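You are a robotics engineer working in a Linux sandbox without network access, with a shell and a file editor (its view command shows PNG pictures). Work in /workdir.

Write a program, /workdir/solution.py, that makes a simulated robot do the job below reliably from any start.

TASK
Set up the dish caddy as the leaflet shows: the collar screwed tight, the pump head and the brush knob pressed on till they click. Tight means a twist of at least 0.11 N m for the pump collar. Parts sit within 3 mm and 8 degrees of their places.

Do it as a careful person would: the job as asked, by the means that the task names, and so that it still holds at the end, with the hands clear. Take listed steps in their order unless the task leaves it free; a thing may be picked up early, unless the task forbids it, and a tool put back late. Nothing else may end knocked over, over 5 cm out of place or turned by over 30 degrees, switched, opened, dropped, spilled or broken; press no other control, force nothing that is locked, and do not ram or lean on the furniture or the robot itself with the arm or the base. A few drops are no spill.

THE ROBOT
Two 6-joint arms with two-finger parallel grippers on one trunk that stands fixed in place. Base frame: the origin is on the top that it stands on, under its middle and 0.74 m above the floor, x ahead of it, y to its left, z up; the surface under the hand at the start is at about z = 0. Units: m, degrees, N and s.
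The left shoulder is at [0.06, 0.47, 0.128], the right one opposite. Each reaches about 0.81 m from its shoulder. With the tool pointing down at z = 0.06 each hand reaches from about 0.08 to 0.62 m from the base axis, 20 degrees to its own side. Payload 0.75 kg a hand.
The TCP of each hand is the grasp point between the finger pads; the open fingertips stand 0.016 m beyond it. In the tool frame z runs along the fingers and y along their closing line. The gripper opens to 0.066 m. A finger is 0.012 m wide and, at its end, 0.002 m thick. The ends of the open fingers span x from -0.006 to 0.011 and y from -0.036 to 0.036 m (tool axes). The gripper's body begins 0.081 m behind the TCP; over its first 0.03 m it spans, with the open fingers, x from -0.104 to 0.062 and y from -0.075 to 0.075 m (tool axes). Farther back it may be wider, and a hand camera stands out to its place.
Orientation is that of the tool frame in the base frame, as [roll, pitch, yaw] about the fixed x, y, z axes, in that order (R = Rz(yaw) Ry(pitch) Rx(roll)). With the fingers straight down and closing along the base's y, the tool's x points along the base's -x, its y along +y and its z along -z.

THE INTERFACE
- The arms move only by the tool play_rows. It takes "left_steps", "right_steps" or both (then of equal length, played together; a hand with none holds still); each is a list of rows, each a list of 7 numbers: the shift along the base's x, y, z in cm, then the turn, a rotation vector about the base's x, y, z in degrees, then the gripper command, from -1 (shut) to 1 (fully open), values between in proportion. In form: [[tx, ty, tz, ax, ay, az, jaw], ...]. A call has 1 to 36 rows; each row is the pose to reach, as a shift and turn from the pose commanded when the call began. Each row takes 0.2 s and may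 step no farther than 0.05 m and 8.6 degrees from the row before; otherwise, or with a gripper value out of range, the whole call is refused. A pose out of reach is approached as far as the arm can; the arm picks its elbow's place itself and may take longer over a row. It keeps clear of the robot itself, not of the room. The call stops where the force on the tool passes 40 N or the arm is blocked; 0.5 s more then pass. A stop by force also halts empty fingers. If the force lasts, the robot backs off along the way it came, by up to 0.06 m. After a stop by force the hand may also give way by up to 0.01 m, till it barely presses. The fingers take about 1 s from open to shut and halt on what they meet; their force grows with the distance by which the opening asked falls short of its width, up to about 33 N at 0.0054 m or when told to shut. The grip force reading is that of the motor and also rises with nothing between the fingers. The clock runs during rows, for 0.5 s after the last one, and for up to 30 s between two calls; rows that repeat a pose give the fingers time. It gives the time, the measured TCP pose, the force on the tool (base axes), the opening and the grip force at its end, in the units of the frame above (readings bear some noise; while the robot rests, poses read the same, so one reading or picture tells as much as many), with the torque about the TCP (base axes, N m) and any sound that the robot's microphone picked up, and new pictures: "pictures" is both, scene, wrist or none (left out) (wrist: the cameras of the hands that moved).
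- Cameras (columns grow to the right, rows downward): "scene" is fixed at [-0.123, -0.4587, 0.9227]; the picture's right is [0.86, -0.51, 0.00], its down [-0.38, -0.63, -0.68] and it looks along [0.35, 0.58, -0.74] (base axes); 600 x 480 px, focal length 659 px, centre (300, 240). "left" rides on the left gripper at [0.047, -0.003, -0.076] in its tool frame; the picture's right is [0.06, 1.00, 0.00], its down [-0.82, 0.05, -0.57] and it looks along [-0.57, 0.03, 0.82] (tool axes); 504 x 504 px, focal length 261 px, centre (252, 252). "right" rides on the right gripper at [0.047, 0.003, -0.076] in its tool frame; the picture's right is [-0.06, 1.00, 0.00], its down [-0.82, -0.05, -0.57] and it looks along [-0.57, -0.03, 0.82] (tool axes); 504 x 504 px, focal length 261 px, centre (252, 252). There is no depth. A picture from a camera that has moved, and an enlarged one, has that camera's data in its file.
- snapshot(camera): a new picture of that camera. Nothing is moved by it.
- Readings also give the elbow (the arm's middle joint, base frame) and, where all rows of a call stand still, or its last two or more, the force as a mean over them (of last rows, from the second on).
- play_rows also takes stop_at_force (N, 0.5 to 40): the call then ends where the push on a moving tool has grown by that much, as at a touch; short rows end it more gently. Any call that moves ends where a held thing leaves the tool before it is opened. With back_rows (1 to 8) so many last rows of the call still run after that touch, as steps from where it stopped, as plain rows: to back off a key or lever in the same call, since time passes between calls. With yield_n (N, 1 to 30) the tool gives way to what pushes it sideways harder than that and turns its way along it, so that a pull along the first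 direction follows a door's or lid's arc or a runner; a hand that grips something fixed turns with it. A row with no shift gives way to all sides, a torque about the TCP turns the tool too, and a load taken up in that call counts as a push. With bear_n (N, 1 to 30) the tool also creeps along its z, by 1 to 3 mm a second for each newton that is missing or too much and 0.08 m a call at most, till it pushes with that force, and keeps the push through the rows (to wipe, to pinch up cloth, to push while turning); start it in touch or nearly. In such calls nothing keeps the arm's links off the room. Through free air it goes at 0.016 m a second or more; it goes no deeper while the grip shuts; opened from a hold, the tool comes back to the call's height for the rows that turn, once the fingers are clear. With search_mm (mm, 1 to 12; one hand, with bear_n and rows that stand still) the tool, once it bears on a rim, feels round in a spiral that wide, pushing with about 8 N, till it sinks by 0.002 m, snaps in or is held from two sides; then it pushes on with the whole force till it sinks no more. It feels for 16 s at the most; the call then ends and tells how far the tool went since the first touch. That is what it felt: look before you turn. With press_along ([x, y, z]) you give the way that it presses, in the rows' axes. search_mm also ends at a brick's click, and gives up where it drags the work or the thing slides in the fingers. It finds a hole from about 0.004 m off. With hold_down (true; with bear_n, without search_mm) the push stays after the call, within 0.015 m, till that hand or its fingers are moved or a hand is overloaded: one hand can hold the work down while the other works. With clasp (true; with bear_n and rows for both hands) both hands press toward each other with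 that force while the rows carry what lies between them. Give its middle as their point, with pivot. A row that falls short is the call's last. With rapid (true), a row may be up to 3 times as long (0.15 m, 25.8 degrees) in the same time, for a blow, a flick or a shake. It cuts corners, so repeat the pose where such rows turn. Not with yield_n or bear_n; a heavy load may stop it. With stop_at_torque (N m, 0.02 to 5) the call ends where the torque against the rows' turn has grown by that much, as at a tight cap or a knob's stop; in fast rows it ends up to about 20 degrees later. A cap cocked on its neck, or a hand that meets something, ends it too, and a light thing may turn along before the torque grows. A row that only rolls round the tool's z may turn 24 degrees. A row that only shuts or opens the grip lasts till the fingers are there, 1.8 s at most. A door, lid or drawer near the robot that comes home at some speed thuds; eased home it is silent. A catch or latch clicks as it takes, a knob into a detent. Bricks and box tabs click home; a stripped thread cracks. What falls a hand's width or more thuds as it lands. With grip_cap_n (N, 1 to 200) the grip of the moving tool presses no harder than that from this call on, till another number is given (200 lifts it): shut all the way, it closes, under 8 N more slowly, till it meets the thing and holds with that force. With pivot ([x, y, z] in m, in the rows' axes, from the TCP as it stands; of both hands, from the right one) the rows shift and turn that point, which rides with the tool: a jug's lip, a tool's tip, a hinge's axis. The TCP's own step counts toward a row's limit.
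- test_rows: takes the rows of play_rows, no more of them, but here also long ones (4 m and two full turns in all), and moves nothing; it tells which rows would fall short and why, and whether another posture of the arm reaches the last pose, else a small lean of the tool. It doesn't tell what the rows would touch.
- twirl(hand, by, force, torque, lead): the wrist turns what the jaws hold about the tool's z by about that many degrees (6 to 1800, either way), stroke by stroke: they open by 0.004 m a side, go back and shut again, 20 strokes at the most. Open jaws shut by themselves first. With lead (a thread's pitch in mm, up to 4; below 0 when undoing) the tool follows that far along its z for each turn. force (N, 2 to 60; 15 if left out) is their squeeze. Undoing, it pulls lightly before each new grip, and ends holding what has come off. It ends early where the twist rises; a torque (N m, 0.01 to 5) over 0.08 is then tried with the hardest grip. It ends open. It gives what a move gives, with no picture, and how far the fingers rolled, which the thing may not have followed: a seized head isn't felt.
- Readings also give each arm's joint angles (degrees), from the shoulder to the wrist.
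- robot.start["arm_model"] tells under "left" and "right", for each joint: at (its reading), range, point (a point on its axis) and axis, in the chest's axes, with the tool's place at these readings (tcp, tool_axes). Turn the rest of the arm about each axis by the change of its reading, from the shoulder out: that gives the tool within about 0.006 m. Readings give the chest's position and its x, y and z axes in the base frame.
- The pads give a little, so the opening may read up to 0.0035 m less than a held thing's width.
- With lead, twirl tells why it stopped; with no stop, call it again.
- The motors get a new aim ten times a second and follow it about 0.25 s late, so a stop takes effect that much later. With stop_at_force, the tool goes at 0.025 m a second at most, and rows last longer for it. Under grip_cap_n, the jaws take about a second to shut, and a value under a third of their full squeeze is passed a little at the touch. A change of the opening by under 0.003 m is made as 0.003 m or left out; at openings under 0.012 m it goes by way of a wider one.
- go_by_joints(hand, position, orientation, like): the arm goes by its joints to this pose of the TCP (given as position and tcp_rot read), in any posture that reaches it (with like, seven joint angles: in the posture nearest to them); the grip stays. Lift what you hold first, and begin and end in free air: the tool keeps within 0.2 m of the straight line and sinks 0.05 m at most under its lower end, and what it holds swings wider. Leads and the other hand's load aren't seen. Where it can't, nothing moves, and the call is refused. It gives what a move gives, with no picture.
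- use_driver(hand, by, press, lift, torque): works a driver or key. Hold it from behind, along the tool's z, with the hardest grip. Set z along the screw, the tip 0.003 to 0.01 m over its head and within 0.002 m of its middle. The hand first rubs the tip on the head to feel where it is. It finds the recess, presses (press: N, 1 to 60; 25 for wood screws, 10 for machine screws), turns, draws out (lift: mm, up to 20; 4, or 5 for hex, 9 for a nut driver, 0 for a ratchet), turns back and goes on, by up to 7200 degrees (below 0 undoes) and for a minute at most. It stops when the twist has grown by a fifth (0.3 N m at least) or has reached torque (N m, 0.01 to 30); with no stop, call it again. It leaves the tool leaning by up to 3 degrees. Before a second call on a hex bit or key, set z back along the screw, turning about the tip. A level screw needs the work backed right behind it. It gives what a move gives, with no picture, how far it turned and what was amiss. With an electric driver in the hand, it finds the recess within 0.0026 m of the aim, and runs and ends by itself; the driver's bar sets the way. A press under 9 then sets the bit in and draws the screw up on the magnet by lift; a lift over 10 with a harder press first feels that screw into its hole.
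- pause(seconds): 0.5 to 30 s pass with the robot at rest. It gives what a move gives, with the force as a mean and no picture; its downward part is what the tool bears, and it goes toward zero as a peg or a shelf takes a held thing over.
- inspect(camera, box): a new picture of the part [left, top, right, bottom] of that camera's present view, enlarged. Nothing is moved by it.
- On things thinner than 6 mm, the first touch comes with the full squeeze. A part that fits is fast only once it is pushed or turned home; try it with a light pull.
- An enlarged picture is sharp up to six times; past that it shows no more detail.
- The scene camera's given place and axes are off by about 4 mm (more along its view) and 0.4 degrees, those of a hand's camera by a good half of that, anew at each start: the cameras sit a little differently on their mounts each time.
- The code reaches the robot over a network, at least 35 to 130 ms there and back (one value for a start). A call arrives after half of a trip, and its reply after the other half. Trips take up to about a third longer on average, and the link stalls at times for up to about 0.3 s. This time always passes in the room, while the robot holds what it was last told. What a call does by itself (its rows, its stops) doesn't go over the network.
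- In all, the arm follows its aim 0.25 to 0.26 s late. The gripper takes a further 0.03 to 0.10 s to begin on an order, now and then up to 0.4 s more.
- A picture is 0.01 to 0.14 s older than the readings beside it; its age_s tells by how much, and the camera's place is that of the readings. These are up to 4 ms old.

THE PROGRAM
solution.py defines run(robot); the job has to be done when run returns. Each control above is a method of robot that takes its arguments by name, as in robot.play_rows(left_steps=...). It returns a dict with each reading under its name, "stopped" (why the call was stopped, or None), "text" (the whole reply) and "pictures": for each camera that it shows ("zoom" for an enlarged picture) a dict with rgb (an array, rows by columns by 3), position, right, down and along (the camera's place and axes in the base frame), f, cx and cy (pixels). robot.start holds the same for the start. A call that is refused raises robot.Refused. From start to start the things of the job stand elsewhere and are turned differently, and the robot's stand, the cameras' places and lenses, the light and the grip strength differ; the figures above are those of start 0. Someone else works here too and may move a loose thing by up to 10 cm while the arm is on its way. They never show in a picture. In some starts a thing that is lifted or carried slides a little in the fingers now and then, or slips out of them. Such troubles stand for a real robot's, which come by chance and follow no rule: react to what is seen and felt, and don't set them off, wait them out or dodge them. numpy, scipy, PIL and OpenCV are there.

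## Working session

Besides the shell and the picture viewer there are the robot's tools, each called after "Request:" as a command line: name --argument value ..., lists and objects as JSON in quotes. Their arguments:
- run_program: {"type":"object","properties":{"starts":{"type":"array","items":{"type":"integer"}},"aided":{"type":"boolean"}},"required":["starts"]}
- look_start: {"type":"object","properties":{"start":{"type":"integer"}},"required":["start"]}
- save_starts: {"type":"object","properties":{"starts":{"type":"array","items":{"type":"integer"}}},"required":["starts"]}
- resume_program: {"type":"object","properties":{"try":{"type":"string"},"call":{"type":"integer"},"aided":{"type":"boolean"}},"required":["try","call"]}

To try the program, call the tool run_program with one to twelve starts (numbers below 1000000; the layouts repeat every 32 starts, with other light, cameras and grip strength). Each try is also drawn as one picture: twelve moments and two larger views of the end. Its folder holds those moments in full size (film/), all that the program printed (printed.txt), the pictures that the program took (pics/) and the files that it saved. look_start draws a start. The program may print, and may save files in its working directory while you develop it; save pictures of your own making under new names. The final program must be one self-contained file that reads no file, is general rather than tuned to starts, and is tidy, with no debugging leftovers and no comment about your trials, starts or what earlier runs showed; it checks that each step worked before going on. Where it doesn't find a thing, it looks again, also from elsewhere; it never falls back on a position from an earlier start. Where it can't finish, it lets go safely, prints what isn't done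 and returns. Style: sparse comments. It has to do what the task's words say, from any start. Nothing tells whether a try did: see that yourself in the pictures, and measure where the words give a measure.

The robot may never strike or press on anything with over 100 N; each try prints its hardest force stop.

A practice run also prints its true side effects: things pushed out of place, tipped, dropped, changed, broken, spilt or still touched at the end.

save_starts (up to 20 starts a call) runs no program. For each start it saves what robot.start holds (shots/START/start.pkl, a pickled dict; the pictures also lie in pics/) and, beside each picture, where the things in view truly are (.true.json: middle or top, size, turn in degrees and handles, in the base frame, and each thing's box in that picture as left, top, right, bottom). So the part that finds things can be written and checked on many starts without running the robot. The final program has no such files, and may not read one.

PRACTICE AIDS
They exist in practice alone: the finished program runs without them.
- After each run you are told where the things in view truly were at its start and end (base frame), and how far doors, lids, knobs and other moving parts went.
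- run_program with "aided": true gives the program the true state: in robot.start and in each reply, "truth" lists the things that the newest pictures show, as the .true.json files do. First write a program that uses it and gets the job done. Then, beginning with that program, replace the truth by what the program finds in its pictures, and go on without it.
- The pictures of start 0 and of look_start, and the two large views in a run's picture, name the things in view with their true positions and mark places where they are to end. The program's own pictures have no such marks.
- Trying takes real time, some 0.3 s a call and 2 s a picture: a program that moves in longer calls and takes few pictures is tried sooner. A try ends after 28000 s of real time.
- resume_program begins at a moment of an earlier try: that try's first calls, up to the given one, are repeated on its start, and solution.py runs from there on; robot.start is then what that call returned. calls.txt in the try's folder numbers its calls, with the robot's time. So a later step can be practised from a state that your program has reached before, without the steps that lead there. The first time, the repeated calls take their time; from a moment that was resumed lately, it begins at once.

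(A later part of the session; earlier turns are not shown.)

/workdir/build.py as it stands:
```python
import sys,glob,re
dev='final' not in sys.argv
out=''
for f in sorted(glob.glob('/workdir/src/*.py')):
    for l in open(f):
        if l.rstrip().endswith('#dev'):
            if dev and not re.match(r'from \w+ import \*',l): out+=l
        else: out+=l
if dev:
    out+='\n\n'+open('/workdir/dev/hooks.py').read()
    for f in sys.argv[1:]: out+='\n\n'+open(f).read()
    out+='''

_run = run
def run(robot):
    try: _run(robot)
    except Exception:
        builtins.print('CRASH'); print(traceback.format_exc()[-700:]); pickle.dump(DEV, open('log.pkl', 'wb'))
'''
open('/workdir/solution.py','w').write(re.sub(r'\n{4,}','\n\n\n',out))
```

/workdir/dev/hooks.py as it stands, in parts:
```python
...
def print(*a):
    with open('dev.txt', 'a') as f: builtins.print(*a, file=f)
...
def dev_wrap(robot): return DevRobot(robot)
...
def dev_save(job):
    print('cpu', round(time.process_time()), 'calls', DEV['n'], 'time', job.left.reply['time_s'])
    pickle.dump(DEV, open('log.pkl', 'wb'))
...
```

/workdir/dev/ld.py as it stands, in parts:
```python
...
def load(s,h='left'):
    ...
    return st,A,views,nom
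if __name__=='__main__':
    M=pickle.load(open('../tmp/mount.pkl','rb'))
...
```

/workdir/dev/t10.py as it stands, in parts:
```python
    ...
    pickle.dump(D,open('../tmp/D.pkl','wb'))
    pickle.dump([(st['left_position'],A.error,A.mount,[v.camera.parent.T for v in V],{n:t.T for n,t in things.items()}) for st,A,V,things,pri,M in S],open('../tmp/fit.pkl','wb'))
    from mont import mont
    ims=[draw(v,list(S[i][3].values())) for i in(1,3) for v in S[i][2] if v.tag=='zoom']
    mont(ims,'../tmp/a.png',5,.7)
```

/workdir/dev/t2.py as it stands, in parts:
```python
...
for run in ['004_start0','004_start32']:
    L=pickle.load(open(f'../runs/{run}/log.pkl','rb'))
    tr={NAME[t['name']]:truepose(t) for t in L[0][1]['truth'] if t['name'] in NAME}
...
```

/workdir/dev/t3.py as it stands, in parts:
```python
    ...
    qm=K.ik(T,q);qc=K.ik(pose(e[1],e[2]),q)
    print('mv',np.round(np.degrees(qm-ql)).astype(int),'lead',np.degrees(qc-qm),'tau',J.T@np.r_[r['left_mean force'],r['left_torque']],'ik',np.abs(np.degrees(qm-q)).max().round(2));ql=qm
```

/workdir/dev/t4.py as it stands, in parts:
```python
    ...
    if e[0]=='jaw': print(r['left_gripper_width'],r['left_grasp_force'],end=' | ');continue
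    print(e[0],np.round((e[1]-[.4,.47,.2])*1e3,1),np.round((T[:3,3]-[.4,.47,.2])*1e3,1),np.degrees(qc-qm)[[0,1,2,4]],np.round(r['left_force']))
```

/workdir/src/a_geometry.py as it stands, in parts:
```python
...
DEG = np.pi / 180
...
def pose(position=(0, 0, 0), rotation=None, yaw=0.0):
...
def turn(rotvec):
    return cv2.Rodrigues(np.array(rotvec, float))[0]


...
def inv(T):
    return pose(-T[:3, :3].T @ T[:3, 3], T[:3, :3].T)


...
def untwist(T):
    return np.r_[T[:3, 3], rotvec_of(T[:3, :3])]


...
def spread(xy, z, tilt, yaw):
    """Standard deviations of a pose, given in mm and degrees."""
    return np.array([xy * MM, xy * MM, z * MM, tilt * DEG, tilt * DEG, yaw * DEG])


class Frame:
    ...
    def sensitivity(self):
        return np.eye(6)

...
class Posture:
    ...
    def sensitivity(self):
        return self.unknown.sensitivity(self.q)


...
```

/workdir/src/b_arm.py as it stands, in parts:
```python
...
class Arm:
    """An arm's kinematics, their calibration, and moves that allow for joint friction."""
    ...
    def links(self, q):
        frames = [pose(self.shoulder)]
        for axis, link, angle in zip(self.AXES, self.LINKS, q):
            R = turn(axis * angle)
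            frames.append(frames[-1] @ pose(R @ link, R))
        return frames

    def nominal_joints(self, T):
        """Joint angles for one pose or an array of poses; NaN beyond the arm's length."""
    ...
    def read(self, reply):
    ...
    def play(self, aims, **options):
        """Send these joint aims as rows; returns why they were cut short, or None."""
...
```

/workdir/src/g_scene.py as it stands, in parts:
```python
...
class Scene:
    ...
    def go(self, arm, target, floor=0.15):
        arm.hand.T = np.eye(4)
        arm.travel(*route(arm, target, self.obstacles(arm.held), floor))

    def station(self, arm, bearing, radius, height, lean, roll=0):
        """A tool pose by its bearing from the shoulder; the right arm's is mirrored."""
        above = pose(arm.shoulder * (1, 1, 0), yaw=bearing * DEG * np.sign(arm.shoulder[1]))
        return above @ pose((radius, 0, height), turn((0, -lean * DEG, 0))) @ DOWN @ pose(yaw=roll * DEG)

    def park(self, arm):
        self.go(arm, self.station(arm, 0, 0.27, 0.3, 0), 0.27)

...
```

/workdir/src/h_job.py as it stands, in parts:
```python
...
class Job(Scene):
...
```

```bash
cd /workdir; d=$(ls -d runs/* | tail -1); echo $d; tail -n +12 $d/dev.txt | cut -c1-190
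```

```text
runs/008_start2
plan bottle [  0.3 270.    0.    0. ]
25 look head:0.72 knob:0.85 brush:0.78 basket:0.84 bottle:0.74 [-0.2  0.3 -0.1  0.2  0.2  0. ] 
33 at grasp [ 0.3  0.3 -0.6]
35 gripped 49.0 32.9
36 look knob:0.85 brush:0.78 basket:0.84 bottle:0.69 [-0.2 -0.   0.9  0.2  0.1  0. ] 
36 in hand [ 0.5 -0.8  0.3 -0.5 -0.1  0.2]
39 look caddy:0.69 bottle:0.68 [-0.   0.   0.2 -0.   0.  -0. ] held err [-0.9 -0.  -0.7] tilt 0.3/0
41 offer [ 1.9  3.  11.8] [-0.3 -0.  -0.1]
42 look caddy:0.80 bottle:0.68 [-0.  -0.   0.1  0.  -0.   0. ] held err [-0.7  0.4 -0.6] tilt 0.3/1
48 offer [-0.4  0.2 -0.1] [ 1.1 -0.1  0.6]
49 down 21.0 [-0.2 -0.4  1. ] [ 1.7 -1.6  5.5]
50 down 16.0 [1.1 0.  1.2] [-0.1  0.   5.7]
51 down 8.0 [ 0.5 -0.2  1.4] [ 2.1 -0.3  5.9]
52 down 0.0 [ 0.4 -0.3  1.8] [ 1.3 -2.2  6. ]
53 down -3.0 [-0.4 -0.4  1.9] [0.6 1.6 4.5]
54 down -6.0 [ 0.2 -0.6  1.6] [ 2.3 -1.1  7.4]
55 look caddy:0.83 bottle:0.62 [ 0.   0.  -0.1 -0.1  0.1 -0. ] held err [-0.4 -0.2 -0.8] tilt 0.1/0
59 look caddy:0.88 bottle:0.69 [-0.  -0.   0.3 -0.  -0.   0. ] 
59 seated bottle [-0.1 -1.4 -4.4 -0.1  0.9 90.2]
plan pump [  3.7 345.  315.    0. ]
61 look holder:0.78 collar:0.84 bottle:0.73 pump:0.74 [ 0.2  0.2  0.1 -0.2  0.  -0. ] 
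67 at grasp [-0.5  0.2 -0.5]
69 gripped 10.7 23.1
70 look holder:0.82 collar:0.81 bottle:0.71 pump:0.70 [ 0.   0.5  0.  -0.   0.  -0. ] 
70 in hand [-0.2  0.2 -0.5  0.1  0.1 -0.2]
73 look caddy:0.86 holder:0.75 head:0.76 bottle:0.63 pump:0.76 [ 0.1 -0.  -0.  -0.1  0.  -0. ] held err [-0.6 -0.2 -0. ] tilt 0.9/1
79 offer [ 0.5 -2.4  7.6] [-1.  -0.7  0.2]
80 look caddy:0.84 holder:0.73 head:0.78 bottle:0.65 pump:0.76 [ 0.  -0.1 -0.2 -0.1  0.  -0. ] held err [-0.8 -0.7 -0.3] tilt 0.9/1
86 offer [-1.3 -0.7  0.3] [-0.4 -0.3  0.3]
87 look caddy:0.84 holder:0.74 head:0.76 bottle:0.72 pump:0.76 [ 0.   0.1 -0.1 -0.   0.   0. ] held err [-1.2  0.1 -0.5] tilt 1.0/0
90 offer [-0.6  0.1  0.1] [ 0.1  0.1 -0.8]
91 down 88.0 [0.1 0.2 1.7] [ 2.2 -1.9  5.7]
92 down 83.0 [-0.1 -0.9  1.9] [ 2.6 -0.4  6.2]
93 down 75.0 [-0.8 -0.3  1. ] [ 3.1 -2.9  5.6]
94 down 67.0 [-0.4 -0.   1.2] [ 2.8 -0.7  6.1]
95 down 59.0 [-0.3  0.9  3. ] [ 0.8 -2.2  5.3]
96 look caddy:0.80 holder:0.79 head:0.78 bottle:0.69 pump:0.71 [-0.1 -0.1 -0.2 -0.1  0.1 -0. ] held err [-1.4 -0.1 -0.2] tilt 0.6/0
100 look caddy:0.84 holder:0.72 head:0.77 bottle:0.59 pump:0.21 [ 0.2 -0.1 -0.3 -0.2 -0.1  0. ] 
100 seated pump [ -1.2   0.7  61.9  -0.3  -0.4 -30. ]
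plan collar [  2.8  15.  345.    0. ]
102 look holder:0.86 collar:0.71 [-0.1  0.1  0.4  0.   0.  -0. ] 
105 at grasp [ 0.3 -0.2  0.9]
107 gripped 31.6 18.9
108 look collar:0.58 [ 0.  0.  0.  0. -0.  0.] 
108 in hand [ 0.3  0.  -0.6 -0.8  0.6 -0. ]
111 look caddy:0.82 holder:0.75 head:0.78 collar:0.57 bottle:0.60 pump:0.16 [ 0.1  0.   0.  -0.1 -0.  -0. ] held err [-0.4 -0.8  0. ] tilt 0.9/1
115 offer [-0.9 -2.2 11.8] [-0.3  0.1  0. ]
116 look caddy:0.83 holder:0.79 head:0.79 collar:0.56 bottle:0.65 pump:0.18 [-0.   0.1  0.1 -0.   0.  -0. ] held err [-0.5 -0.4 -0.6] tilt 0.8/1
122 offer [0.3 0.5 0.1] [1.5 0.7 0.4]
123 down 38.0 [-0.3 -1.5 -0.1] [ 4.1 -0.8  5.6]
124 down 33.0 [-0.3 -0.9  0.3] [ 1.2 -1.   4.1]
125 down 25.0 [-0.1  0.6  0.7] [ 0.  -0.5  5.6]
126 down 17.0 [-0.3 -0.   1.7] [ 1.5 -0.7  7.1]
127 down 9.0 [-0.2  0.   0.5] [ 1.1 -1.6  5.8]
128 down 0.0 [-0.2  0.2  0.5] [ 1.8 -1.6  5.6]
129 down -3.0 [-0.2 -0.   0.9] [ 1.1 -0.7  6.1]
130 down -6.0 [-0.6  0.4  0.9] [ 0.1 -1.6  6.1]
131 look caddy:0.78 holder:0.81 head:0.78 collar:0.69 bottle:0.62 pump:0.18 [-0.1 -0.   0.  -0.1  0.   0. ] held err [-0.8 -0.7 -1.1] tilt 0.3/1
135 look caddy:0.81 holder:0.76 head:0.80 collar:0.22 bottle:0.54 pump:0.13 [ 0.  -0.   0.  -0.1  0.1  0. ] 
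135 seated collar [ -0.3  -0.7  -3.5  -0.4  -0.5 -29.6]
plan head [  2.9 110.  110.    0. ]
137 look caddy:0.69 head:0.64 knob:0.92 basket:0.74 [ 0.1 -0.   0.7 -0.  -0.1 -0. ] 
142 at grasp [-0.6 -0.1 -1. ]
144 gripped 20.5 32.8
145 look head:0.48 knob:0.94 basket:0.98 [ 0.   0.   0.1  0.   0.  -0. ] 
145 in hand [-0.1  0.3  1.8 -0.2 -0.7  0. ]
149 look caddy:0.89 holder:0.76 head:0.54 collar:0.18 bottle:0.61 pump:0.20 [-0.  -0.1 -0.2 -0.1  0.2  0. ] 
155 offer [ 3.9 -0.   8.9] [-0.2  0.2  0.4]
156 look caddy:0.89 holder:0.72 head:0.58 collar:0.16 bottle:0.56 pump:0.20 [ 0.1  0.  -0.3 -0.   0.1 -0. ] 
162 offer [-0.2  0.2  0.7] [-0.1 -0.7 -1.3]
163 down 7.0 [0.4 0.2 0.2] [12.  -8.5  5.7]
164 down 0.0 [-0.5  0.2  2. ] [ 9.4 -5.7  5. ]
165 look caddy:0.88 holder:0.67 head:0.62 collar:0.21 bottle:0.51 pump:0.24 [ 0.   0.1 -0.   0.  -0.  -0. ] 
169 look caddy:0.91 holder:0.72 head:0.18 collar:0.10 bottle:0.59 pump:0.22 [0.  0.  0.2 0.  0.  0. ] 
169 seated head [-0.8 -0.5  1.3 -0.8  0.8  1.8]
plan cup [  4.3 285.   30.    0. ]
172 look cup:0.84 basket:0.66 [-0.1  0.1  0.2 -0.  -0.1 -0. ] 
178 at grasp [-0.2 -0.1 -1. ]
180 gripped 53.2 12.2
181 look cup:0.67 basket:0.60 [-0.1 -0.   0.7  0.  -0.   0. ] 
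181 in hand [ 0.1  0.3  1.1 -0.3 -0.4  0. ]
184 look caddy:0.80 cup:0.74 bottle:0.60 [-0.   0.  -0.3  0.   0.  -0. ] held err [-0.7 -0.2 -0. ] tilt 0.9/1
190 offer [-0.8  0.6  1. ] [-0.5 -0.4 -0.5]
191 look caddy:0.82 cup:0.72 bottle:0.68 [-0.   0.  -0.3 -0.1  0.1  0. ] held err [-0.6 -0.1  0.5] tilt 0.2/0
194 offer [-0.6 -0.2 -0.5] [-0.1  0.1 -0.8]
195 down 11.0 [ 1.7 -1.   4.4] [ 1.1 -1.3  5.5]
196 look caddy:0.80 cup:0.74 bottle:0.70 [-0.   0.  -0.5 -0.   0.1 -0. ] held err [-0.6  0.5  0.5] tilt 0.7/1
200 look caddy:0.89 cup:0.31 bottle:0.53 [-0.  -0.  -0.2 -0.2  0.   0. ] 
200 seated cup [  0.9   1.1  12.9  -1.5  -0.7 105.5]
plan brush [  4.6 240.  300.   -6. ]
202 look knob:0.75 brush:0.84 [-0.  -0.3  0.6  0.1  0.  -0. ] 
213 at grasp [-1.4 -0.3 -0.4]
215 gripped 42.4 19.5
216 look knob:0.65 brush:0.79 [ 0.  -0.1 -0.   0.   0.  -0. ] 
216 in hand [ 1.   1.3  0.2  0.1 -0.4  0.2]
220 look caddy:0.71 cup:0.43 knob:0.86 brush:0.76 bottle:0.43 pump:0.08 [-0.2 -0.   0.3  0.   0.  -0. ] held err [ 0.1 -0.6 -0.8] tilt 2.8/3
226 offer [ 2.9 -0.1 11.4] [-0.8  0.1 -0.2]
227 look caddy:0.76 cup:0.49 knob:0.90 brush:0.75 bottle:0.39 pump:0.06 [-0.1 -0.1  0.2 -0.   0.  -0. ] held err [ 0.2 -0.3  0. ] tilt 1.5/1
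229 offer [-0.3 -0.6  0.2] [0.2 0.2 0.5]
230 down 20.0 [-0.7 -0.7  1.1] [2.  0.  5.2]
231 down 15.0 [0.7 0.9 0.8] [ 1.5 -1.5  6.2]
232 down 7.0 [0.7 0.7 1.1] [ 0.9 -1.2  4.3]
233 down 0.0 [ 0.3 -0.9  0.5] [ 3.5 -0.8  4.6]
234 down -3.0 [ 0.3 -0.5  0.9] [ 0.9 -1.6  5. ]
235 down -6.0 [ 0.4 -0.4  0. ] [ 1.8 -1.3  5.5]
236 look caddy:0.81 cup:0.39 brush:0.77 bottle:0.70 [ 0.1  0.  -0.5  0.   0.3 -0. ] held err [-0.4 -0.2  0.4] tilt 1.1/1
240 look caddy:0.87 cup:0.47 knob:0.93 brush:0.64 bottle:0.50 pump:0.06 [ 0.1  0.   0.2 -0.  -0.1  0. ] 
240 seated brush [ 1.1  1.1 -8.2  0.5 -1.8 59.7]
plan knob [  3.9 195.  225.  -12. ]
243 look caddy:0.83 knob:0.68 sponge:0.77 [-0.1 -0.1  0.7  0.   0.  -0. ] 
247 at grasp [ 0.1 -0.6 -0.5]
249 gripped 32.8 32.3
250 look caddy:0.82 knob:0.87 sponge:0.96 [-0.1 -0.1  0.2 -0.  -0.  -0. ] held err [ 1.  -0.6  1.1] tilt 0.6/0
250 in hand [ 0.7  0.3  0.2  0.3 -0.3  0.2]
254 look caddy:0.85 cup:0.50 knob:0.89 brush:0.73 bottle:0.54 pump:0.01 [-0.   0.  -0.1 -0.1 -0.1 -0. ] held err [-0.9 -0.1  0.4] tilt 4.0/3
260 offer [ 3.3  0.4 11.4] [ 0.3 -0.1 -0.6]
261 look caddy:0.86 cup:0.49 knob:0.82 brush:0.69 bottle:0.54 pump:0.01 [ 0.   0.  -0.  -0.  -0.2 -0. ] held err [-0.2  0.5  0.5] tilt 1.5/1
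266 offer [ 0.3  0.6 -0.4] [-0.1 -0.4  0.1]
267 down 6.0 [0.9 0.5 4.2] [ 1.7 -2.2  4.4]
268 look caddy:0.85 cup:0.54 knob:0.81 brush:0.74 bottle:0.59 [ 0.   0.  -0.3 -0.  -0.1 -0. ] held err [-0.3  0.9  1.2] tilt 1.1/1
272 look caddy:0.91 cup:0.34 knob:0.40 brush:0.59 bottle:0.53 pump:0.06 [-0.  -0.   0.1  0.1 -0.1  0. ] 
272 seated knob [ 1.7 -1.   9.  -0.1  1.5 30. ]
plan basket [ 4. 90. 90. -6.]
274 look basket:0.77 [ 0.2 -0.1 -0.5 -0.   0.1 -0. ] 
278 at grasp [-0.4  0.  -0.6]
280 gripped 37.3 16.6
281 look basket:0.55 [ 0.  0. -0. -0.  0. -0.] 
281 in hand [-1.9 -1.8  2.7 -1.8  0.  -0.1]
285 look caddy:0.75 cup:0.34 knob:0.12 sponge:0.72 brush:0.40 basket:0.59 [-0.  -0.3  0.5 -0.2 -0.  -0. ] held err [ 0.5  2.2 -0.1] tilt 3.6/3
290 offer [3.2 1.5 7.9] [-0.1  0.2  0.2]
291 look caddy:0.88 cup:0.29 knob:0.13 sponge:0.75 brush:0.43 basket:0.61 [-0.1  0.1  1.1 -0.2  0.  -0. ] held err [-0.4  3.1 -0.5] tilt 0.2/0
297 offer [-0.2  1.1 -0.6] [ 0.8  1.2 -0.5]
298 look caddy:0.87 cup:0.32 knob:0.13 sponge:0.81 brush:0.42 basket:0.63 [-0.1  0.   1.  -0.1 -0.1 -0. ] held err [ 0.3  2.6 -0.5] tilt 0.2/0
304 offer [ 0.6  1.5 -0.6] [ 1.5 -0.4  1.4]
305 down 21.0 [-1.3 -0.   1.2] [ 3.5 -1.2  6.3]
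306 down 16.0 [-0.3  0.3  6. ] [-7.3  6.6  7.2]
307 look caddy:0.85 cup:0.33 knob:0.03 sponge:0.74 brush:0.37 basket:0.61 [-0.   0.  -0.2 -0.2 -0.2 -0. ] held err [-0.1  2.4  0.3] tilt 0.5/1
311 look caddy:0.85 cup:0.39 knob:0.20 sponge:0.80 brush:0.47 basket:0.26 [-0.  -0.2  0.2 -0.3  0.  -0. ] 
311 seated basket [ 0.3  1.2 20.8  1.6 -0.  -0.6]
plan sponge [ 3.1 90.  90.   0. ]
314 look sponge:0.94 basket:0.28 [0.4 0.  0.4 0.  0.2 0. ] 
326 at grasp [ 1.9  1.3 -1. ]
328 gripped 17.8 5.4
329 look sponge:0.21 basket:0.78 [ 0.8  0.2  0.3 -0.   0.   0.1] 
329 in hand [-1.4  3.4  2.8  0.6  1.2 -0.8]
333 look caddy:0.62 cup:0.42 knob:0.20 sponge:0.30 brush:0.38 basket:0.45 bottle:0.67 [ 0.   0.1  1.  -0.1 -0.1  0. ] held err [ 0.5  0.9 -1. ] tilt 3.3/3
339 offer [0.9 0.9 6.1] [0.6 0.4 0.4]
340 look caddy:0.80 cup:0.42 knob:0.20 sponge:0.34 brush:0.45 basket:0.43 bottle:0.68 [ 0.   0.   0.6 -0.1 -0.1  0. ] held err [ 0.   0.6 -0.1] tilt 1.6/1
346 offer [0.4 0.3 0.9] [ 1.1 -1.8  2. ]
347 down 40.0 [-1.   0.4  0.7] [ 3.9 -2.6  5.3]
348 down 35.0 [-0.7  0.9  1.4] [ 0.9 -0.9  4.4]
349 down 27.0 [-0.3  0.5  2.4] [ 1.4 -2.3  5.7]
350 look caddy:0.75 cup:0.41 knob:0.14 sponge:0.37 brush:0.43 basket:0.38 bottle:0.74 [-0.   0.1  0.5 -0.  -0.2  0. ] held err [ 1.   0.9 -0.2] tilt 2.4/1
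354 look caddy:0.79 cup:0.44 knob:0.22 sponge:0.43 brush:0.56 basket:0.51 bottle:0.54 pump:0.12 [-0.  -0.1  0.3 -0.2  0.1  0. ] 
354 seated sponge [ 0.6 -0.7 25.8 -1.3 -1.2  0.4]
cpu 34 calls 354 time 618.3
```

View /workdir/runs/008_start2/film.png

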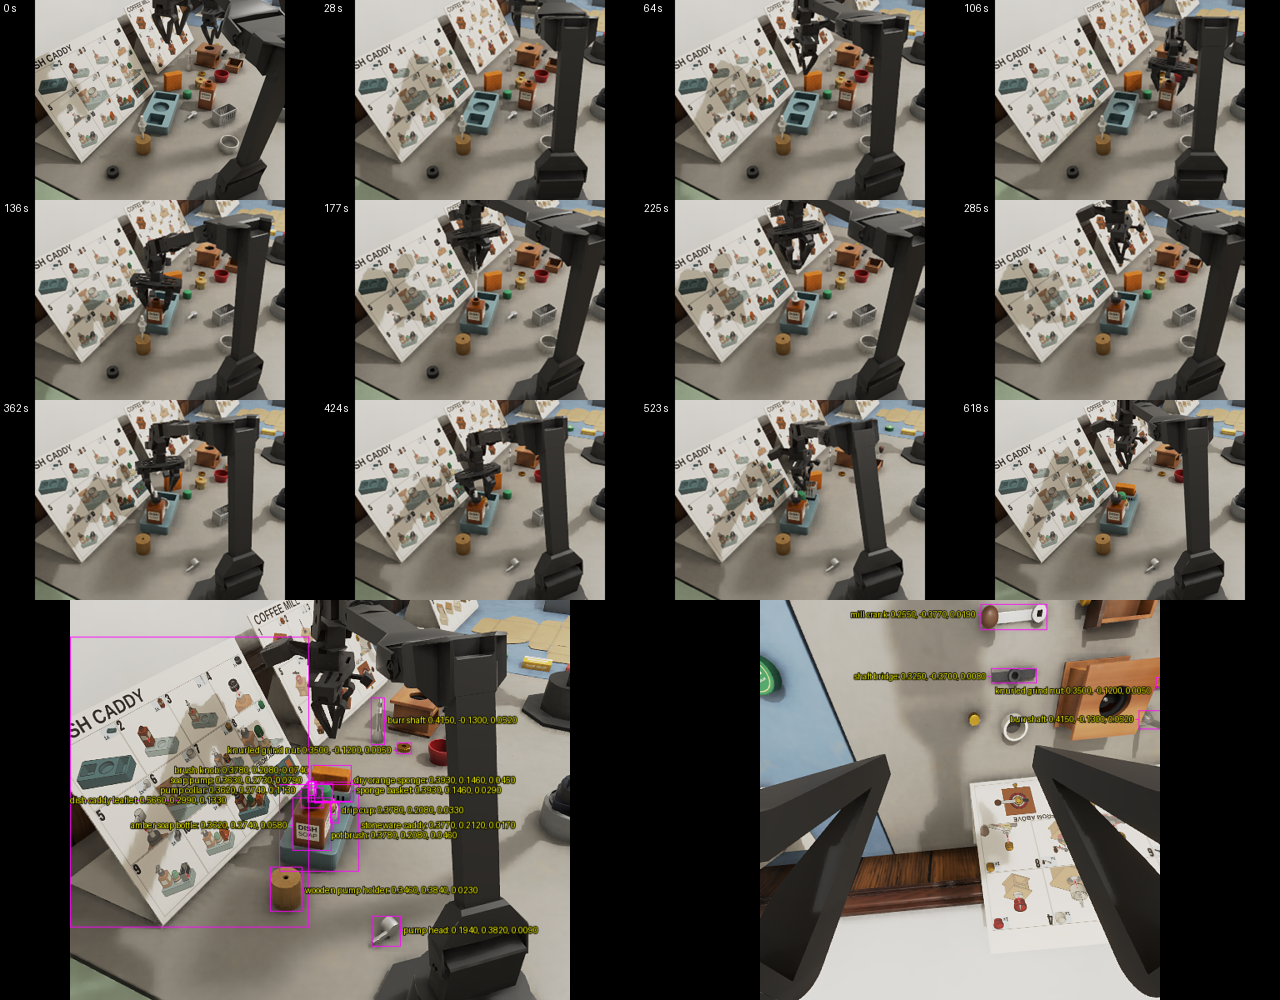

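```bash
cd /workdir/dev; cat > sv.py <<'E'
from ld import *
import sys
def replay(run):
    L=pickle.load(open(f'../runs/{run}/log.pkl','rb'));C=L['calls'];st=C[0][2]
    A=Arm(type('R',(),dict(start=st)),'left');T=A.links(A.q)[-1];out=[]
    for n,(name,kw,r) in enumerate(C):
        if 'left_position' not in r: continue
        q0=A.q;A.read(r);T0=T
        if 'left_steps' in kw:
            w=np.array(kw['left_steps'][-1]);T=pose(T[:3,3]+w[:3]/100,turn(w[3:6]*DEG)@T[:3,:3])
        if r.get('stopped'): T=A.links(A.q)[-1]
        S=A.sensitivity(A.q)[:,:6];R=A.links(A.q)[-1][:3,:3]
        tau=S.T@np.r_[R.T@r['left_force'],R.T@r['left_torque']]
        out.append(dict(n=n,rows=len(kw.get('left_steps',[])),c=A.nominal_joints(T),dc=A.nominal_joints(T)-A.nominal_joints(T0),q=A.q,dq=A.q-q0,tau=tau,t=r['time_s'],r=r))
    return out
if __name__=='__main__':
    O=replay(sys.argv[1])
    for o in O[int(sys.argv[2]):int(sys.argv[3])]: print(o['n'],o['rows'],'dc',o['dc']/DEG,'dq',o['dq']/DEG,'s',(o['c']-o['q'])/DEG)
    s=np.array([o['c']-o['q'] for o in O])/DEG;tau=np.array([o['tau'] for o in O])
    for j in range(6):
        k,b=np.polyfit(s[20:,j],tau[20:,j],1);print(j,'Nm/deg %.3f off %.3f res %.3f'%(k,b,(tau[20:,j]-k*s[20:,j]-b).std()),'s pct',np.percentile(s[20:,j],[2,15,50,85,98]))
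E
python3 sv.py 008_start2 39 56
```

```text
39 1 dc [0. 0. 0. 0. 0. 0.] dq [ 0.   -0.01  0.07 -0.   -0.06  0.01] s [-0.41  0.71 -0.27  0.9  -0.42 -0.84]
40 4 dc [-0.6   0.62  1.23 -0.54 -1.89 -0.79] dq [-0.65  0.53  1.12 -0.15 -1.81 -1.06] s [-0.36  0.8  -0.16  0.5  -0.49 -0.58]
41 3 dc [ 0.55  0.2   0.06 -0.05 -0.08  0.66] dq [ 0.44  0.49  0.02 -0.4   0.    0.6 ] s [-0.25  0.51 -0.12  0.85 -0.57 -0.52]
42 1 dc [0. 0. 0. 0. 0. 0.] dq [-0.03  0.03 -0.01  0.08  0.06 -0.06] s [-0.22  0.49 -0.11  0.77 -0.63 -0.45]
43 3 dc [-0.52 -1.53  0.03  0.57 -0.05  0.01] dq [-0.17 -0.04  0.04  0.45  0.01  0.26] s [-0.57 -1.01 -0.12  0.89 -0.69 -0.71]
44 3 dc [ 0.01 -0.03  0.02 -0.54 -0.12 -0.55] dq [-0.04 -0.02  0.03 -0.45 -0.02 -0.17] s [-0.52 -1.01 -0.13  0.8  -0.79 -1.09]
45 3 dc [ 0.46 -0.01 -0.    0.53 -0.1  -0.04] dq [ 0.21 -0.02  0.02  0.38 -0.07 -0.23] s [-0.27 -1.   -0.16  0.95 -0.82 -0.9 ]
46 3 dc [-0.5   0.01 -0.03 -0.51 -0.05  0.5 ] dq [-0.05 -0.03  0.   -0.38 -0.04  0.29] s [-0.73 -0.97 -0.18  0.82 -0.83 -0.69]
47 3 dc [-0.08  1.55 -0.03  0.53 -0.02 -0.5 ] dq [-0.02 -0.    0.    0.15 -0.28  0.02] s [-0.78  0.58 -0.21  1.2  -0.58 -1.21]
48 3 dc [-0.06  0.03 -0.68  0.03  0.55 -0.12] dq [-0.23  0.25 -0.43  0.38  0.53 -0.48] s [-0.61  0.36 -0.46  0.85 -0.56 -0.85]
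49 5 dc [ 0.49  0.68  2.13 -0.58 -2.61  0.56] dq [ 0.13  0.4   1.67 -0.4  -2.28  0.33] s [-0.25  0.64  0.    0.67 -0.89 -0.63]
50 4 dc [-0.    0.38  0.55  0.43 -0.93 -0.43] dq [ 0.12  0.46  0.39  0.07 -0.93 -0.18] s [-0.38  0.56  0.15  1.03 -0.88 -0.88]
51 5 dc [-0.43  0.64  0.84  0.   -1.48  0.41] dq [-0.19  0.56  0.92  0.14 -1.48 -0.02] s [-0.61  0.64  0.07  0.9  -0.89 -0.45]
52 5 dc [ 0.42  0.68  0.8  -0.42 -1.48 -0.01] dq [ 0.1   0.53  0.92 -0.18 -1.58  0.22] s [-0.3   0.8  -0.04  0.65 -0.79 -0.68]
53 4 dc [-0.43  0.26  0.29  0.43 -0.56 -0.43] dq [ 0.04  0.26  0.27 -0.17 -0.39  0.13] s [-0.76  0.8  -0.03  1.25 -0.95 -1.24]
54 4 dc [-0.    0.27  0.29  0.   -0.55 -0.01] dq [-0.03  0.44  0.11  0.07 -0.48 -0.05] s [-0.73  0.63  0.15  1.18 -1.02 -1.2 ]
55 1 dc [0. 0. 0. 0. 0. 0.] dq [ 0.    0.01  0.01 -0.   -0.02  0.  ] s [-0.73  0.62  0.14  1.18 -1.   -1.2 ]
0 Nm/deg -0.446 off -0.077 res 0.306 s pct [-0.74 -0.44 -0.21  0.19  0.46]
1 Nm/deg -0.614 off -0.189 res 1.460 s pct [-2.73 -1.17  0.42  0.96  1.45]
2 Nm/deg -2.447 off -1.749 res 2.217 s pct [-1.71 -1.22 -0.54 -0.    0.9 ]
3 Nm/deg 0.013 off -0.002 res 0.153 s pct [-0.71 -0.39  0.5   0.96  1.19]
4 Nm/deg 0.394 off -0.114 res 1.674 s pct [-1.6  -0.82  0.02  0.55  0.93]
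5 Nm/deg -0.010 off -0.002 res 0.034 s pct [-1.27 -0.82 -0.26  0.28  0.64]
```

```bash
cd /workdir; cat > dev/x_sys.py <<'E'
def run(robot):
    robot = dev_wrap(robot)
    job = Job(robot); A = job.left
    job.park(job.right)
    job.go(A, job.station(A, -40, 0.36, 0.2, 0), 0.18)
    c0 = A.aim.copy(); amp = np.array([.1, .25, .12, .1, .1, .1]) * DEG
    for k in [*range(0, 9), *range(7, -9, -1), *range(-7, 9)]:
        A.play([c0 + amp * k])
    for k in range(8): A.play([A.aim])
    for k in range(3): A.read(robot.pause(seconds=2))
    rng = np.random.default_rng(1)
    for k in range(70):
        A.play([c0 + amp * rng.normal(0, 5, 6)] * 2)
        if k % 3 == 0: A.play([A.aim] * 2)
    for k in range(25):
        c = c0 + amp * rng.normal(0, 5, 6)
        A.play([c + Arm.FRICTION * a for a in (1.6, 1.6, -1.2, -1.2, .8, .8, -.5, -.5, .2, 0)])
    dev_save(job)
E
python3 build.py dev/x_sys.py
```

```text
(no output)
```

Request:
run_program --starts '[2,3]'

```text
start 2: the program ran to its end; ended at 220 s after 173 calls; force stops 0; side effects: none; picture: runs/009_start2/film.png
truly, at the start (base frame, m): stoneware caddy middle [0.377, 0.212, 0.017], turned -77.0 degrees; amber soap bottle middle [0.256, 0.088, 0.052], turned -86.0 degrees; soap pump middle [0.345, 0.384, 0.068], turned -107.0 degrees; drip cup middle [0.125, 0.257, 0.013], turned -50.0 degrees; pot brush middle [0.321, -0.021, 0.023], turned 126.0 degrees; sponge basket middle [0.177, 0.139, 0.023], turned -29.0 degrees; dry orange sponge middle [0.413, 0.041, 0.036], turned 137.0 degrees; pump collar middle [0.373, 0.499, 0.008], turned -93.0 degrees; pump head middle [0.275, 0.179, 0.009], turned 168.0 degrees; brush knob middle [0.34, 0.067, 0.014], turned 47.0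 degrees; bean hopper middle [0.265, -0.115, 0.017], turned -90.0 degrees; knurled grind nut middle [0.35, -0.12, 0.005], turned -90.0 degrees; burr shaft middle [0.415, -0.13, 0.052], turned -90.0 degrees; mill case middle [0.365, -0.24, 0.037], turned -90.0 degrees; grounds drawer middle [0.245, -0.242, 0.018], turned 0.0 degrees; wooden pump holder middle [0.345, 0.384, 0.023], turned -107.0 degrees
truly, at the end (base frame, m): stoneware caddy middle [0.377, 0.212, 0.017], turned -77.0 degrees; amber soap bottle middle [0.256, 0.088, 0.052], turned -86.0 degrees; soap pump middle [0.345, 0.384, 0.068], turned -107.0 degrees; drip cup middle [0.125, 0.257, 0.013], turned -50.0 degrees; pot brush middle [0.321, -0.021, 0.023], turned 126.0 degrees; sponge basket middle [0.177, 0.139, 0.023], turned -29.0 degrees; dry orange sponge middle [0.413, 0.041, 0.036], turned 137.0 degrees; pump collar middle [0.373, 0.499, 0.008], turned -93.0 degrees; pump head middle [0.275, 0.179, 0.009], turned 168.0 degrees; brush knob middle [0.34, 0.067, 0.014], turned 47.0 degrees; wooden pump holder middle [0.345, 0.384, 0.023], turned -107.0 degrees; dish caddy leaflet middle [0.566, 0.299, 0.133], turned -90.0 degrees; mill crank middle [0.255, -0.377, 0.019], turned -90.0 degrees; shaft bridge middle [0.325, -0.37, 0.008], turned -90.0 degrees; burr ring middle [0.405, -0.365, 0.012], turned -90.0 degrees; mill case middle [0.365, -0.24, 0.037], turned -90.0 degrees

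start 3: the program ran to its end; ended at 206 s after 173 calls; force stops 0; side effects: none; picture: runs/009_start3/film.png
truly, at the start (base frame, m): stoneware caddy middle [0.348, 0.218, 0.017], turned -97.0 degrees; amber soap bottle middle [0.195, 0.221, 0.052], turned -17.0 degrees; soap pump middle [0.369, 0.404, 0.068], turned -120.0 degrees; drip cup middle [0.087, 0.237, 0.013], turned 85.0 degrees; pot brush middle [0.165, -0.023, 0.023], turned 165.0 degrees; sponge basket middle [0.237, 0.058, 0.023], turned -110.0 degrees; dry orange sponge middle [0.457, 0.313, 0.036], turned 148.0 degrees; pump collar middle [0.406, 0.52, 0.008], turned 73.0 degrees; pump head middle [0.46, 0.425, 0.009], turned 7.0 degrees; brush knob middle [0.322, 0.056, 0.014], turned 91.0 degrees; burr ring middle [0.405, -0.365, 0.012], turned -90.0 degrees; shaft bridge middle [0.325, -0.37, 0.008], turned -90.0 degrees; mill crank middle [0.255, -0.377, 0.019], turned -90.0 degrees; mill case middle [0.365, -0.24, 0.037], turned -90.0 degrees; wooden pump holder middle [0.369, 0.404, 0.023], turned -120.0 degrees; coffee mill leaflet middle [0.614, -0.24, 0.133], turned -90.0 degrees
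truly, at the end (base frame, m): stoneware caddy middle [0.348, 0.218, 0.017], turned -97.0 degrees; amber soap bottle middle [0.195, 0.221, 0.052], turned -17.0 degrees; soap pump middle [0.369, 0.404, 0.068], turned -120.0 degrees; drip cup middle [0.087, 0.237, 0.013], turned 85.0 degrees; pot brush middle [0.165, -0.023, 0.023], turned 165.0 degrees; sponge basket middle [0.237, 0.058, 0.023], turned -110.0 degrees; dry orange sponge middle [0.457, 0.313, 0.036], turned 148.0 degrees; pump collar middle [0.406, 0.52, 0.008], turned 73.0 degrees; pump head middle [0.46, 0.425, 0.009], turned 7.0 degrees; brush knob middle [0.322, 0.056, 0.014], turned 91.0 degrees; wooden pump holder middle [0.369, 0.404, 0.023], turned -120.0 degrees; dish caddy leaflet middle [0.605, 0.22, 0.133], turned -90.0 degrees; mill crank middle [0.255, -0.377, 0.019], turned -90.0 degrees; shaft bridge middle [0.325, -0.37, 0.008], turned -90.0 degrees; burr ring middle [0.405, -0.365, 0.012], turned -90.0 degrees; mill case middle [0.365, -0.24, 0.037], turned -90.0 degrees
```

```bash
cd /workdir/dev; ls -d ../runs/* | tail -2; cat > sv2.py <<'E'
from sv import *
import glob
im=np.full((1000,1500,3),255,np.uint8)
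for r,run in enumerate(sorted(glob.glob('../runs/*'))[-2:]):
    O=replay(run.split('/')[-1]);k=next(i for i,o in enumerate(O) if o['rows']==1)
    O=O[k:];c=np.array([o['c'] for o in O])/DEG;q=np.array([o['q'] for o in O])/DEG
    off=(c-q)[52:146].mean(0);q=q-c[0]+off;c=c-c[0]
    for j in range(6):
        sc=(28 if j==1 else 65);x0=r*750;y0=83+166*j
        for a,col in((c,(200,0,0)),(q,(0,0,255))):
            cv2.polylines(im,[np.c_[x0+np.arange(75)*9.7,y0-a[:75,j]*sc].astype(np.int32)],False,col,1,cv2.LINE_AA)
    s=c-q;d=np.diff(q,axis=0,prepend=q[:1]);dc=np.diff(c,axis=0,prepend=c[:1])
    for j in range(6):
        m=(np.arange(len(O))>52)&(np.arange(len(O))<146);mv=m&(np.abs(d[:,j])>.25)&(dc[:,j]!=0);z=m&(np.abs(dc[:,j])<1e-3)
        print(j,'b %.2f sd %.2f'%((s[mv,j]*np.sign(d[mv,j])).mean(),(s[mv,j]*np.sign(d[mv,j])).std()),'still sd %.2f'%d[z,j].std(),'ring %.2f sd %.2f'%(s[-25:,j].mean(),s[-25:,j].std()))
cv2.imwrite('../tmp/a.png',im)
E
python3 sv2.py
```

```text
../runs/009_start2
../runs/009_start3
0 b 0.14 sd 0.10 still sd 0.02 ring 0.05 sd 0.10
1 b 1.03 sd 0.22 still sd 0.03 ring -0.28 sd 0.11
2 b 0.39 sd 0.23 still sd 0.04 ring 0.02 sd 0.12
3 b 0.12 sd 0.12 still sd 0.04 ring 0.11 sd 0.08
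4 b 0.20 sd 0.20 still sd 0.05 ring 0.02 sd 0.10
5 b 0.19 sd 0.19 still sd 0.04 ring 0.02 sd 0.15
0 b 0.16 sd 0.12 still sd 0.03 ring 0.08 sd 0.10
1 b 1.00 sd 0.19 still sd 0.03 ring -0.23 sd 0.16
2 b 0.41 sd 0.17 still sd 0.05 ring -0.02 sd 0.16
3 b 0.11 sd 0.12 still sd 0.04 ring -0.02 sd 0.09
4 b 0.15 sd 0.14 still sd 0.05 ring 0.05 sd 0.11
5 b 0.13 sd 0.20 still sd 0.04 ring 0.03 sd 0.18
```

View /workdir/tmp/a.png

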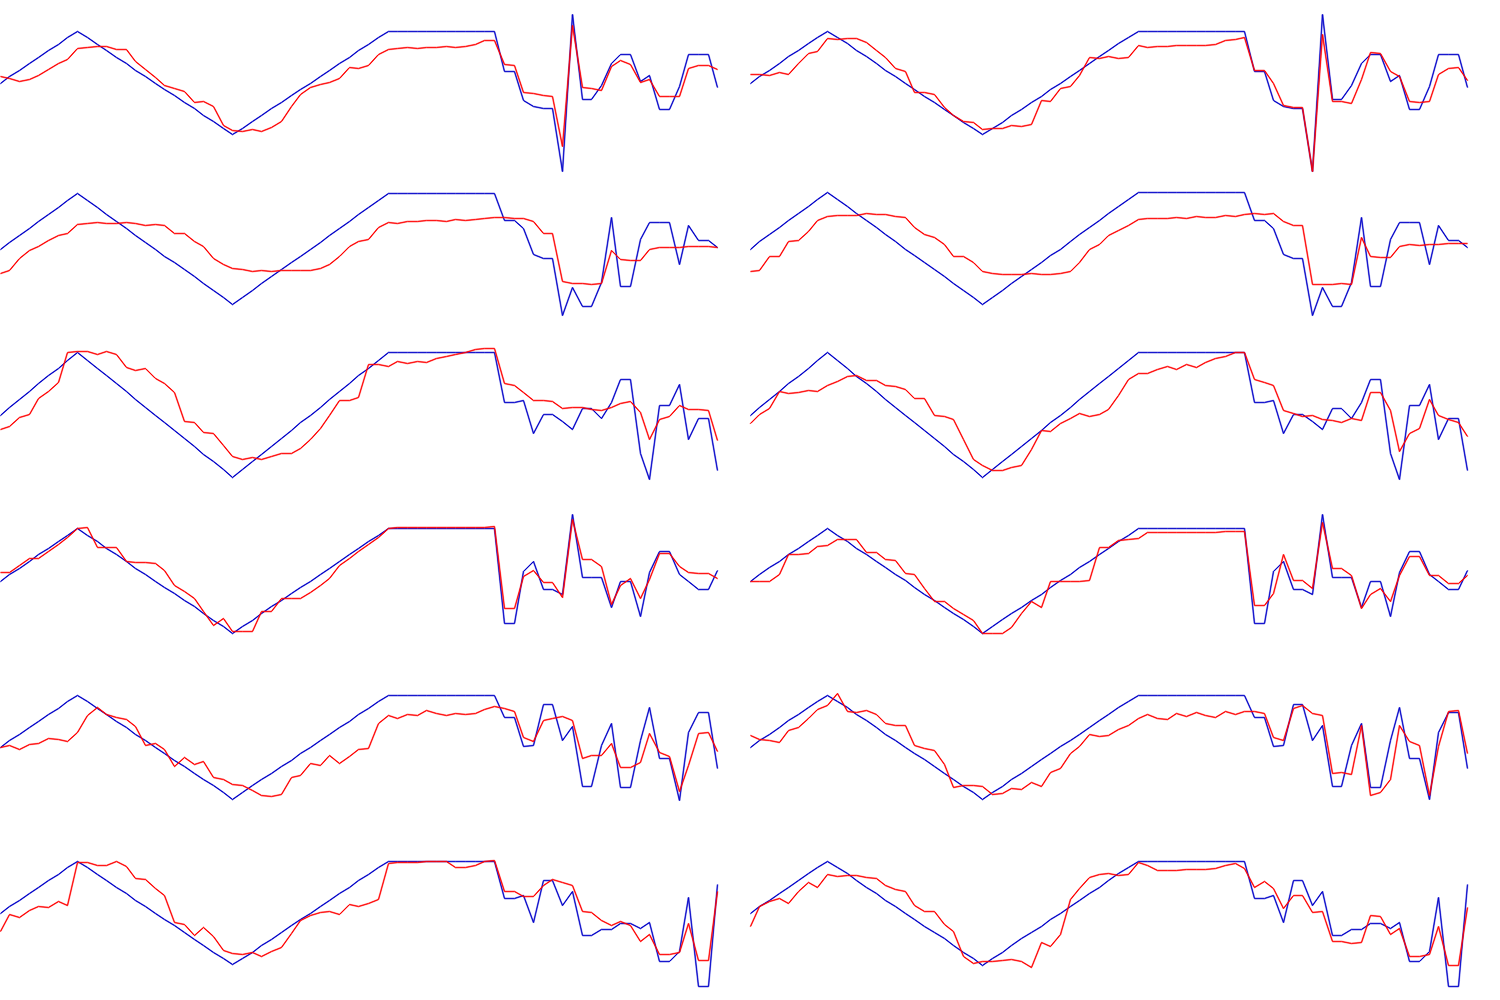

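```bash
cd /workdir/dev; cat > sv3.py <<'E'
from sv import *
import glob
from scipy.optimize import least_squares
for run in sorted(glob.glob('../runs/*'))[-2:]:
    O=replay(run.split('/')[-1]);k=next(i for i,o in enumerate(O) if o['rows']==1);O=O[k:]
    st=pickle.load(open(run+'/log.pkl','rb'))['calls'][0][2];A=Arm(type('R',(),dict(start=st)),'left')
    E=np.array([untwist(inv(A.links(o['c'])[-1])@A.links(o['q'])[-1]) for o in O[-25:]])/spread(1,1,1,1)
    print('ring',E.std(0),'lag1',np.array([np.corrcoef(E[1:,j],E[:-1,j])[0,1] for j in range(6)]))
    print(np.corrcoef(E.T)[[0,1],[4,3]])
    c=np.array([o['c'] for o in O])/DEG;q=np.array([o['q'] for o in O])/DEG;R=[]
    for j in range(6):
        def f(p):
            b,off,cr=p;x=c[1:146,j]+off;pr=np.clip(q[:145,j],x-b,x+b);pr+=cr*(x-pr)
            return (q[1:146,j]-pr)
        r=least_squares(f,[.3,-(c-q)[:146,j].mean(),.05]);R.append(r.fun);print(j,r.x,r.fun.std().round(2))
    S=A.sensitivity(O[0]['q'])[:,:6];X=(S@np.array(R)*DEG).T/spread(1,1,1,1);mv=np.array([np.abs(o['dc']).max()>1e-5 for o in O[1:146]])
    print('cart small',X[:41].std(0),'big',X[52:][mv[52:]].std(0),'still',X[~mv].std(0))
E
python3 sv3.py
```

```text
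ring [0.48 0.64 0.66 0.08 0.12 0.11] lag1 [-0.17  0.05 -0.25  0.03 -0.12 -0.27]
[ 0.25 -0.29]
0 [0.23 0.28 0.19] 0.07
1 [1.11 0.15 0.02] 0.09
2 [0.68 0.51 0.24] 0.13
3 [ 0.3  -0.53  0.46] 0.09
4 [0.36 0.02 0.2 ] 0.14
5 [0.37 0.32 0.29] 0.13
cart small [0.4  0.29 0.48 0.08 0.12 0.12] big [0.54 0.47 0.83 0.11 0.14 0.11] still [0.28 0.28 0.34 0.08 0.09 0.07]
ring [0.75 0.59 0.84 0.09 0.14 0.13] lag1 [-0.12 -0.12 -0.08 -0.41 -0.22  0.37]
[ 0.16 -0.07]
0 [0.22 0.   0.19] 0.09
1 [1.03 0.39 0.02] 0.08
2 [0.58 0.56 0.18] 0.1
3 [ 0.22 -0.08  0.35] 0.09
4 [ 0.31 -0.28  0.28] 0.12
5 [ 0.24 -0.04  0.17] 0.14
cart small [0.39 0.43 0.51 0.09 0.12 0.11] big [0.51 0.58 0.52 0.11 0.14 0.15] still [0.23 0.3  0.36 0.05 0.08 0.1 ]
```

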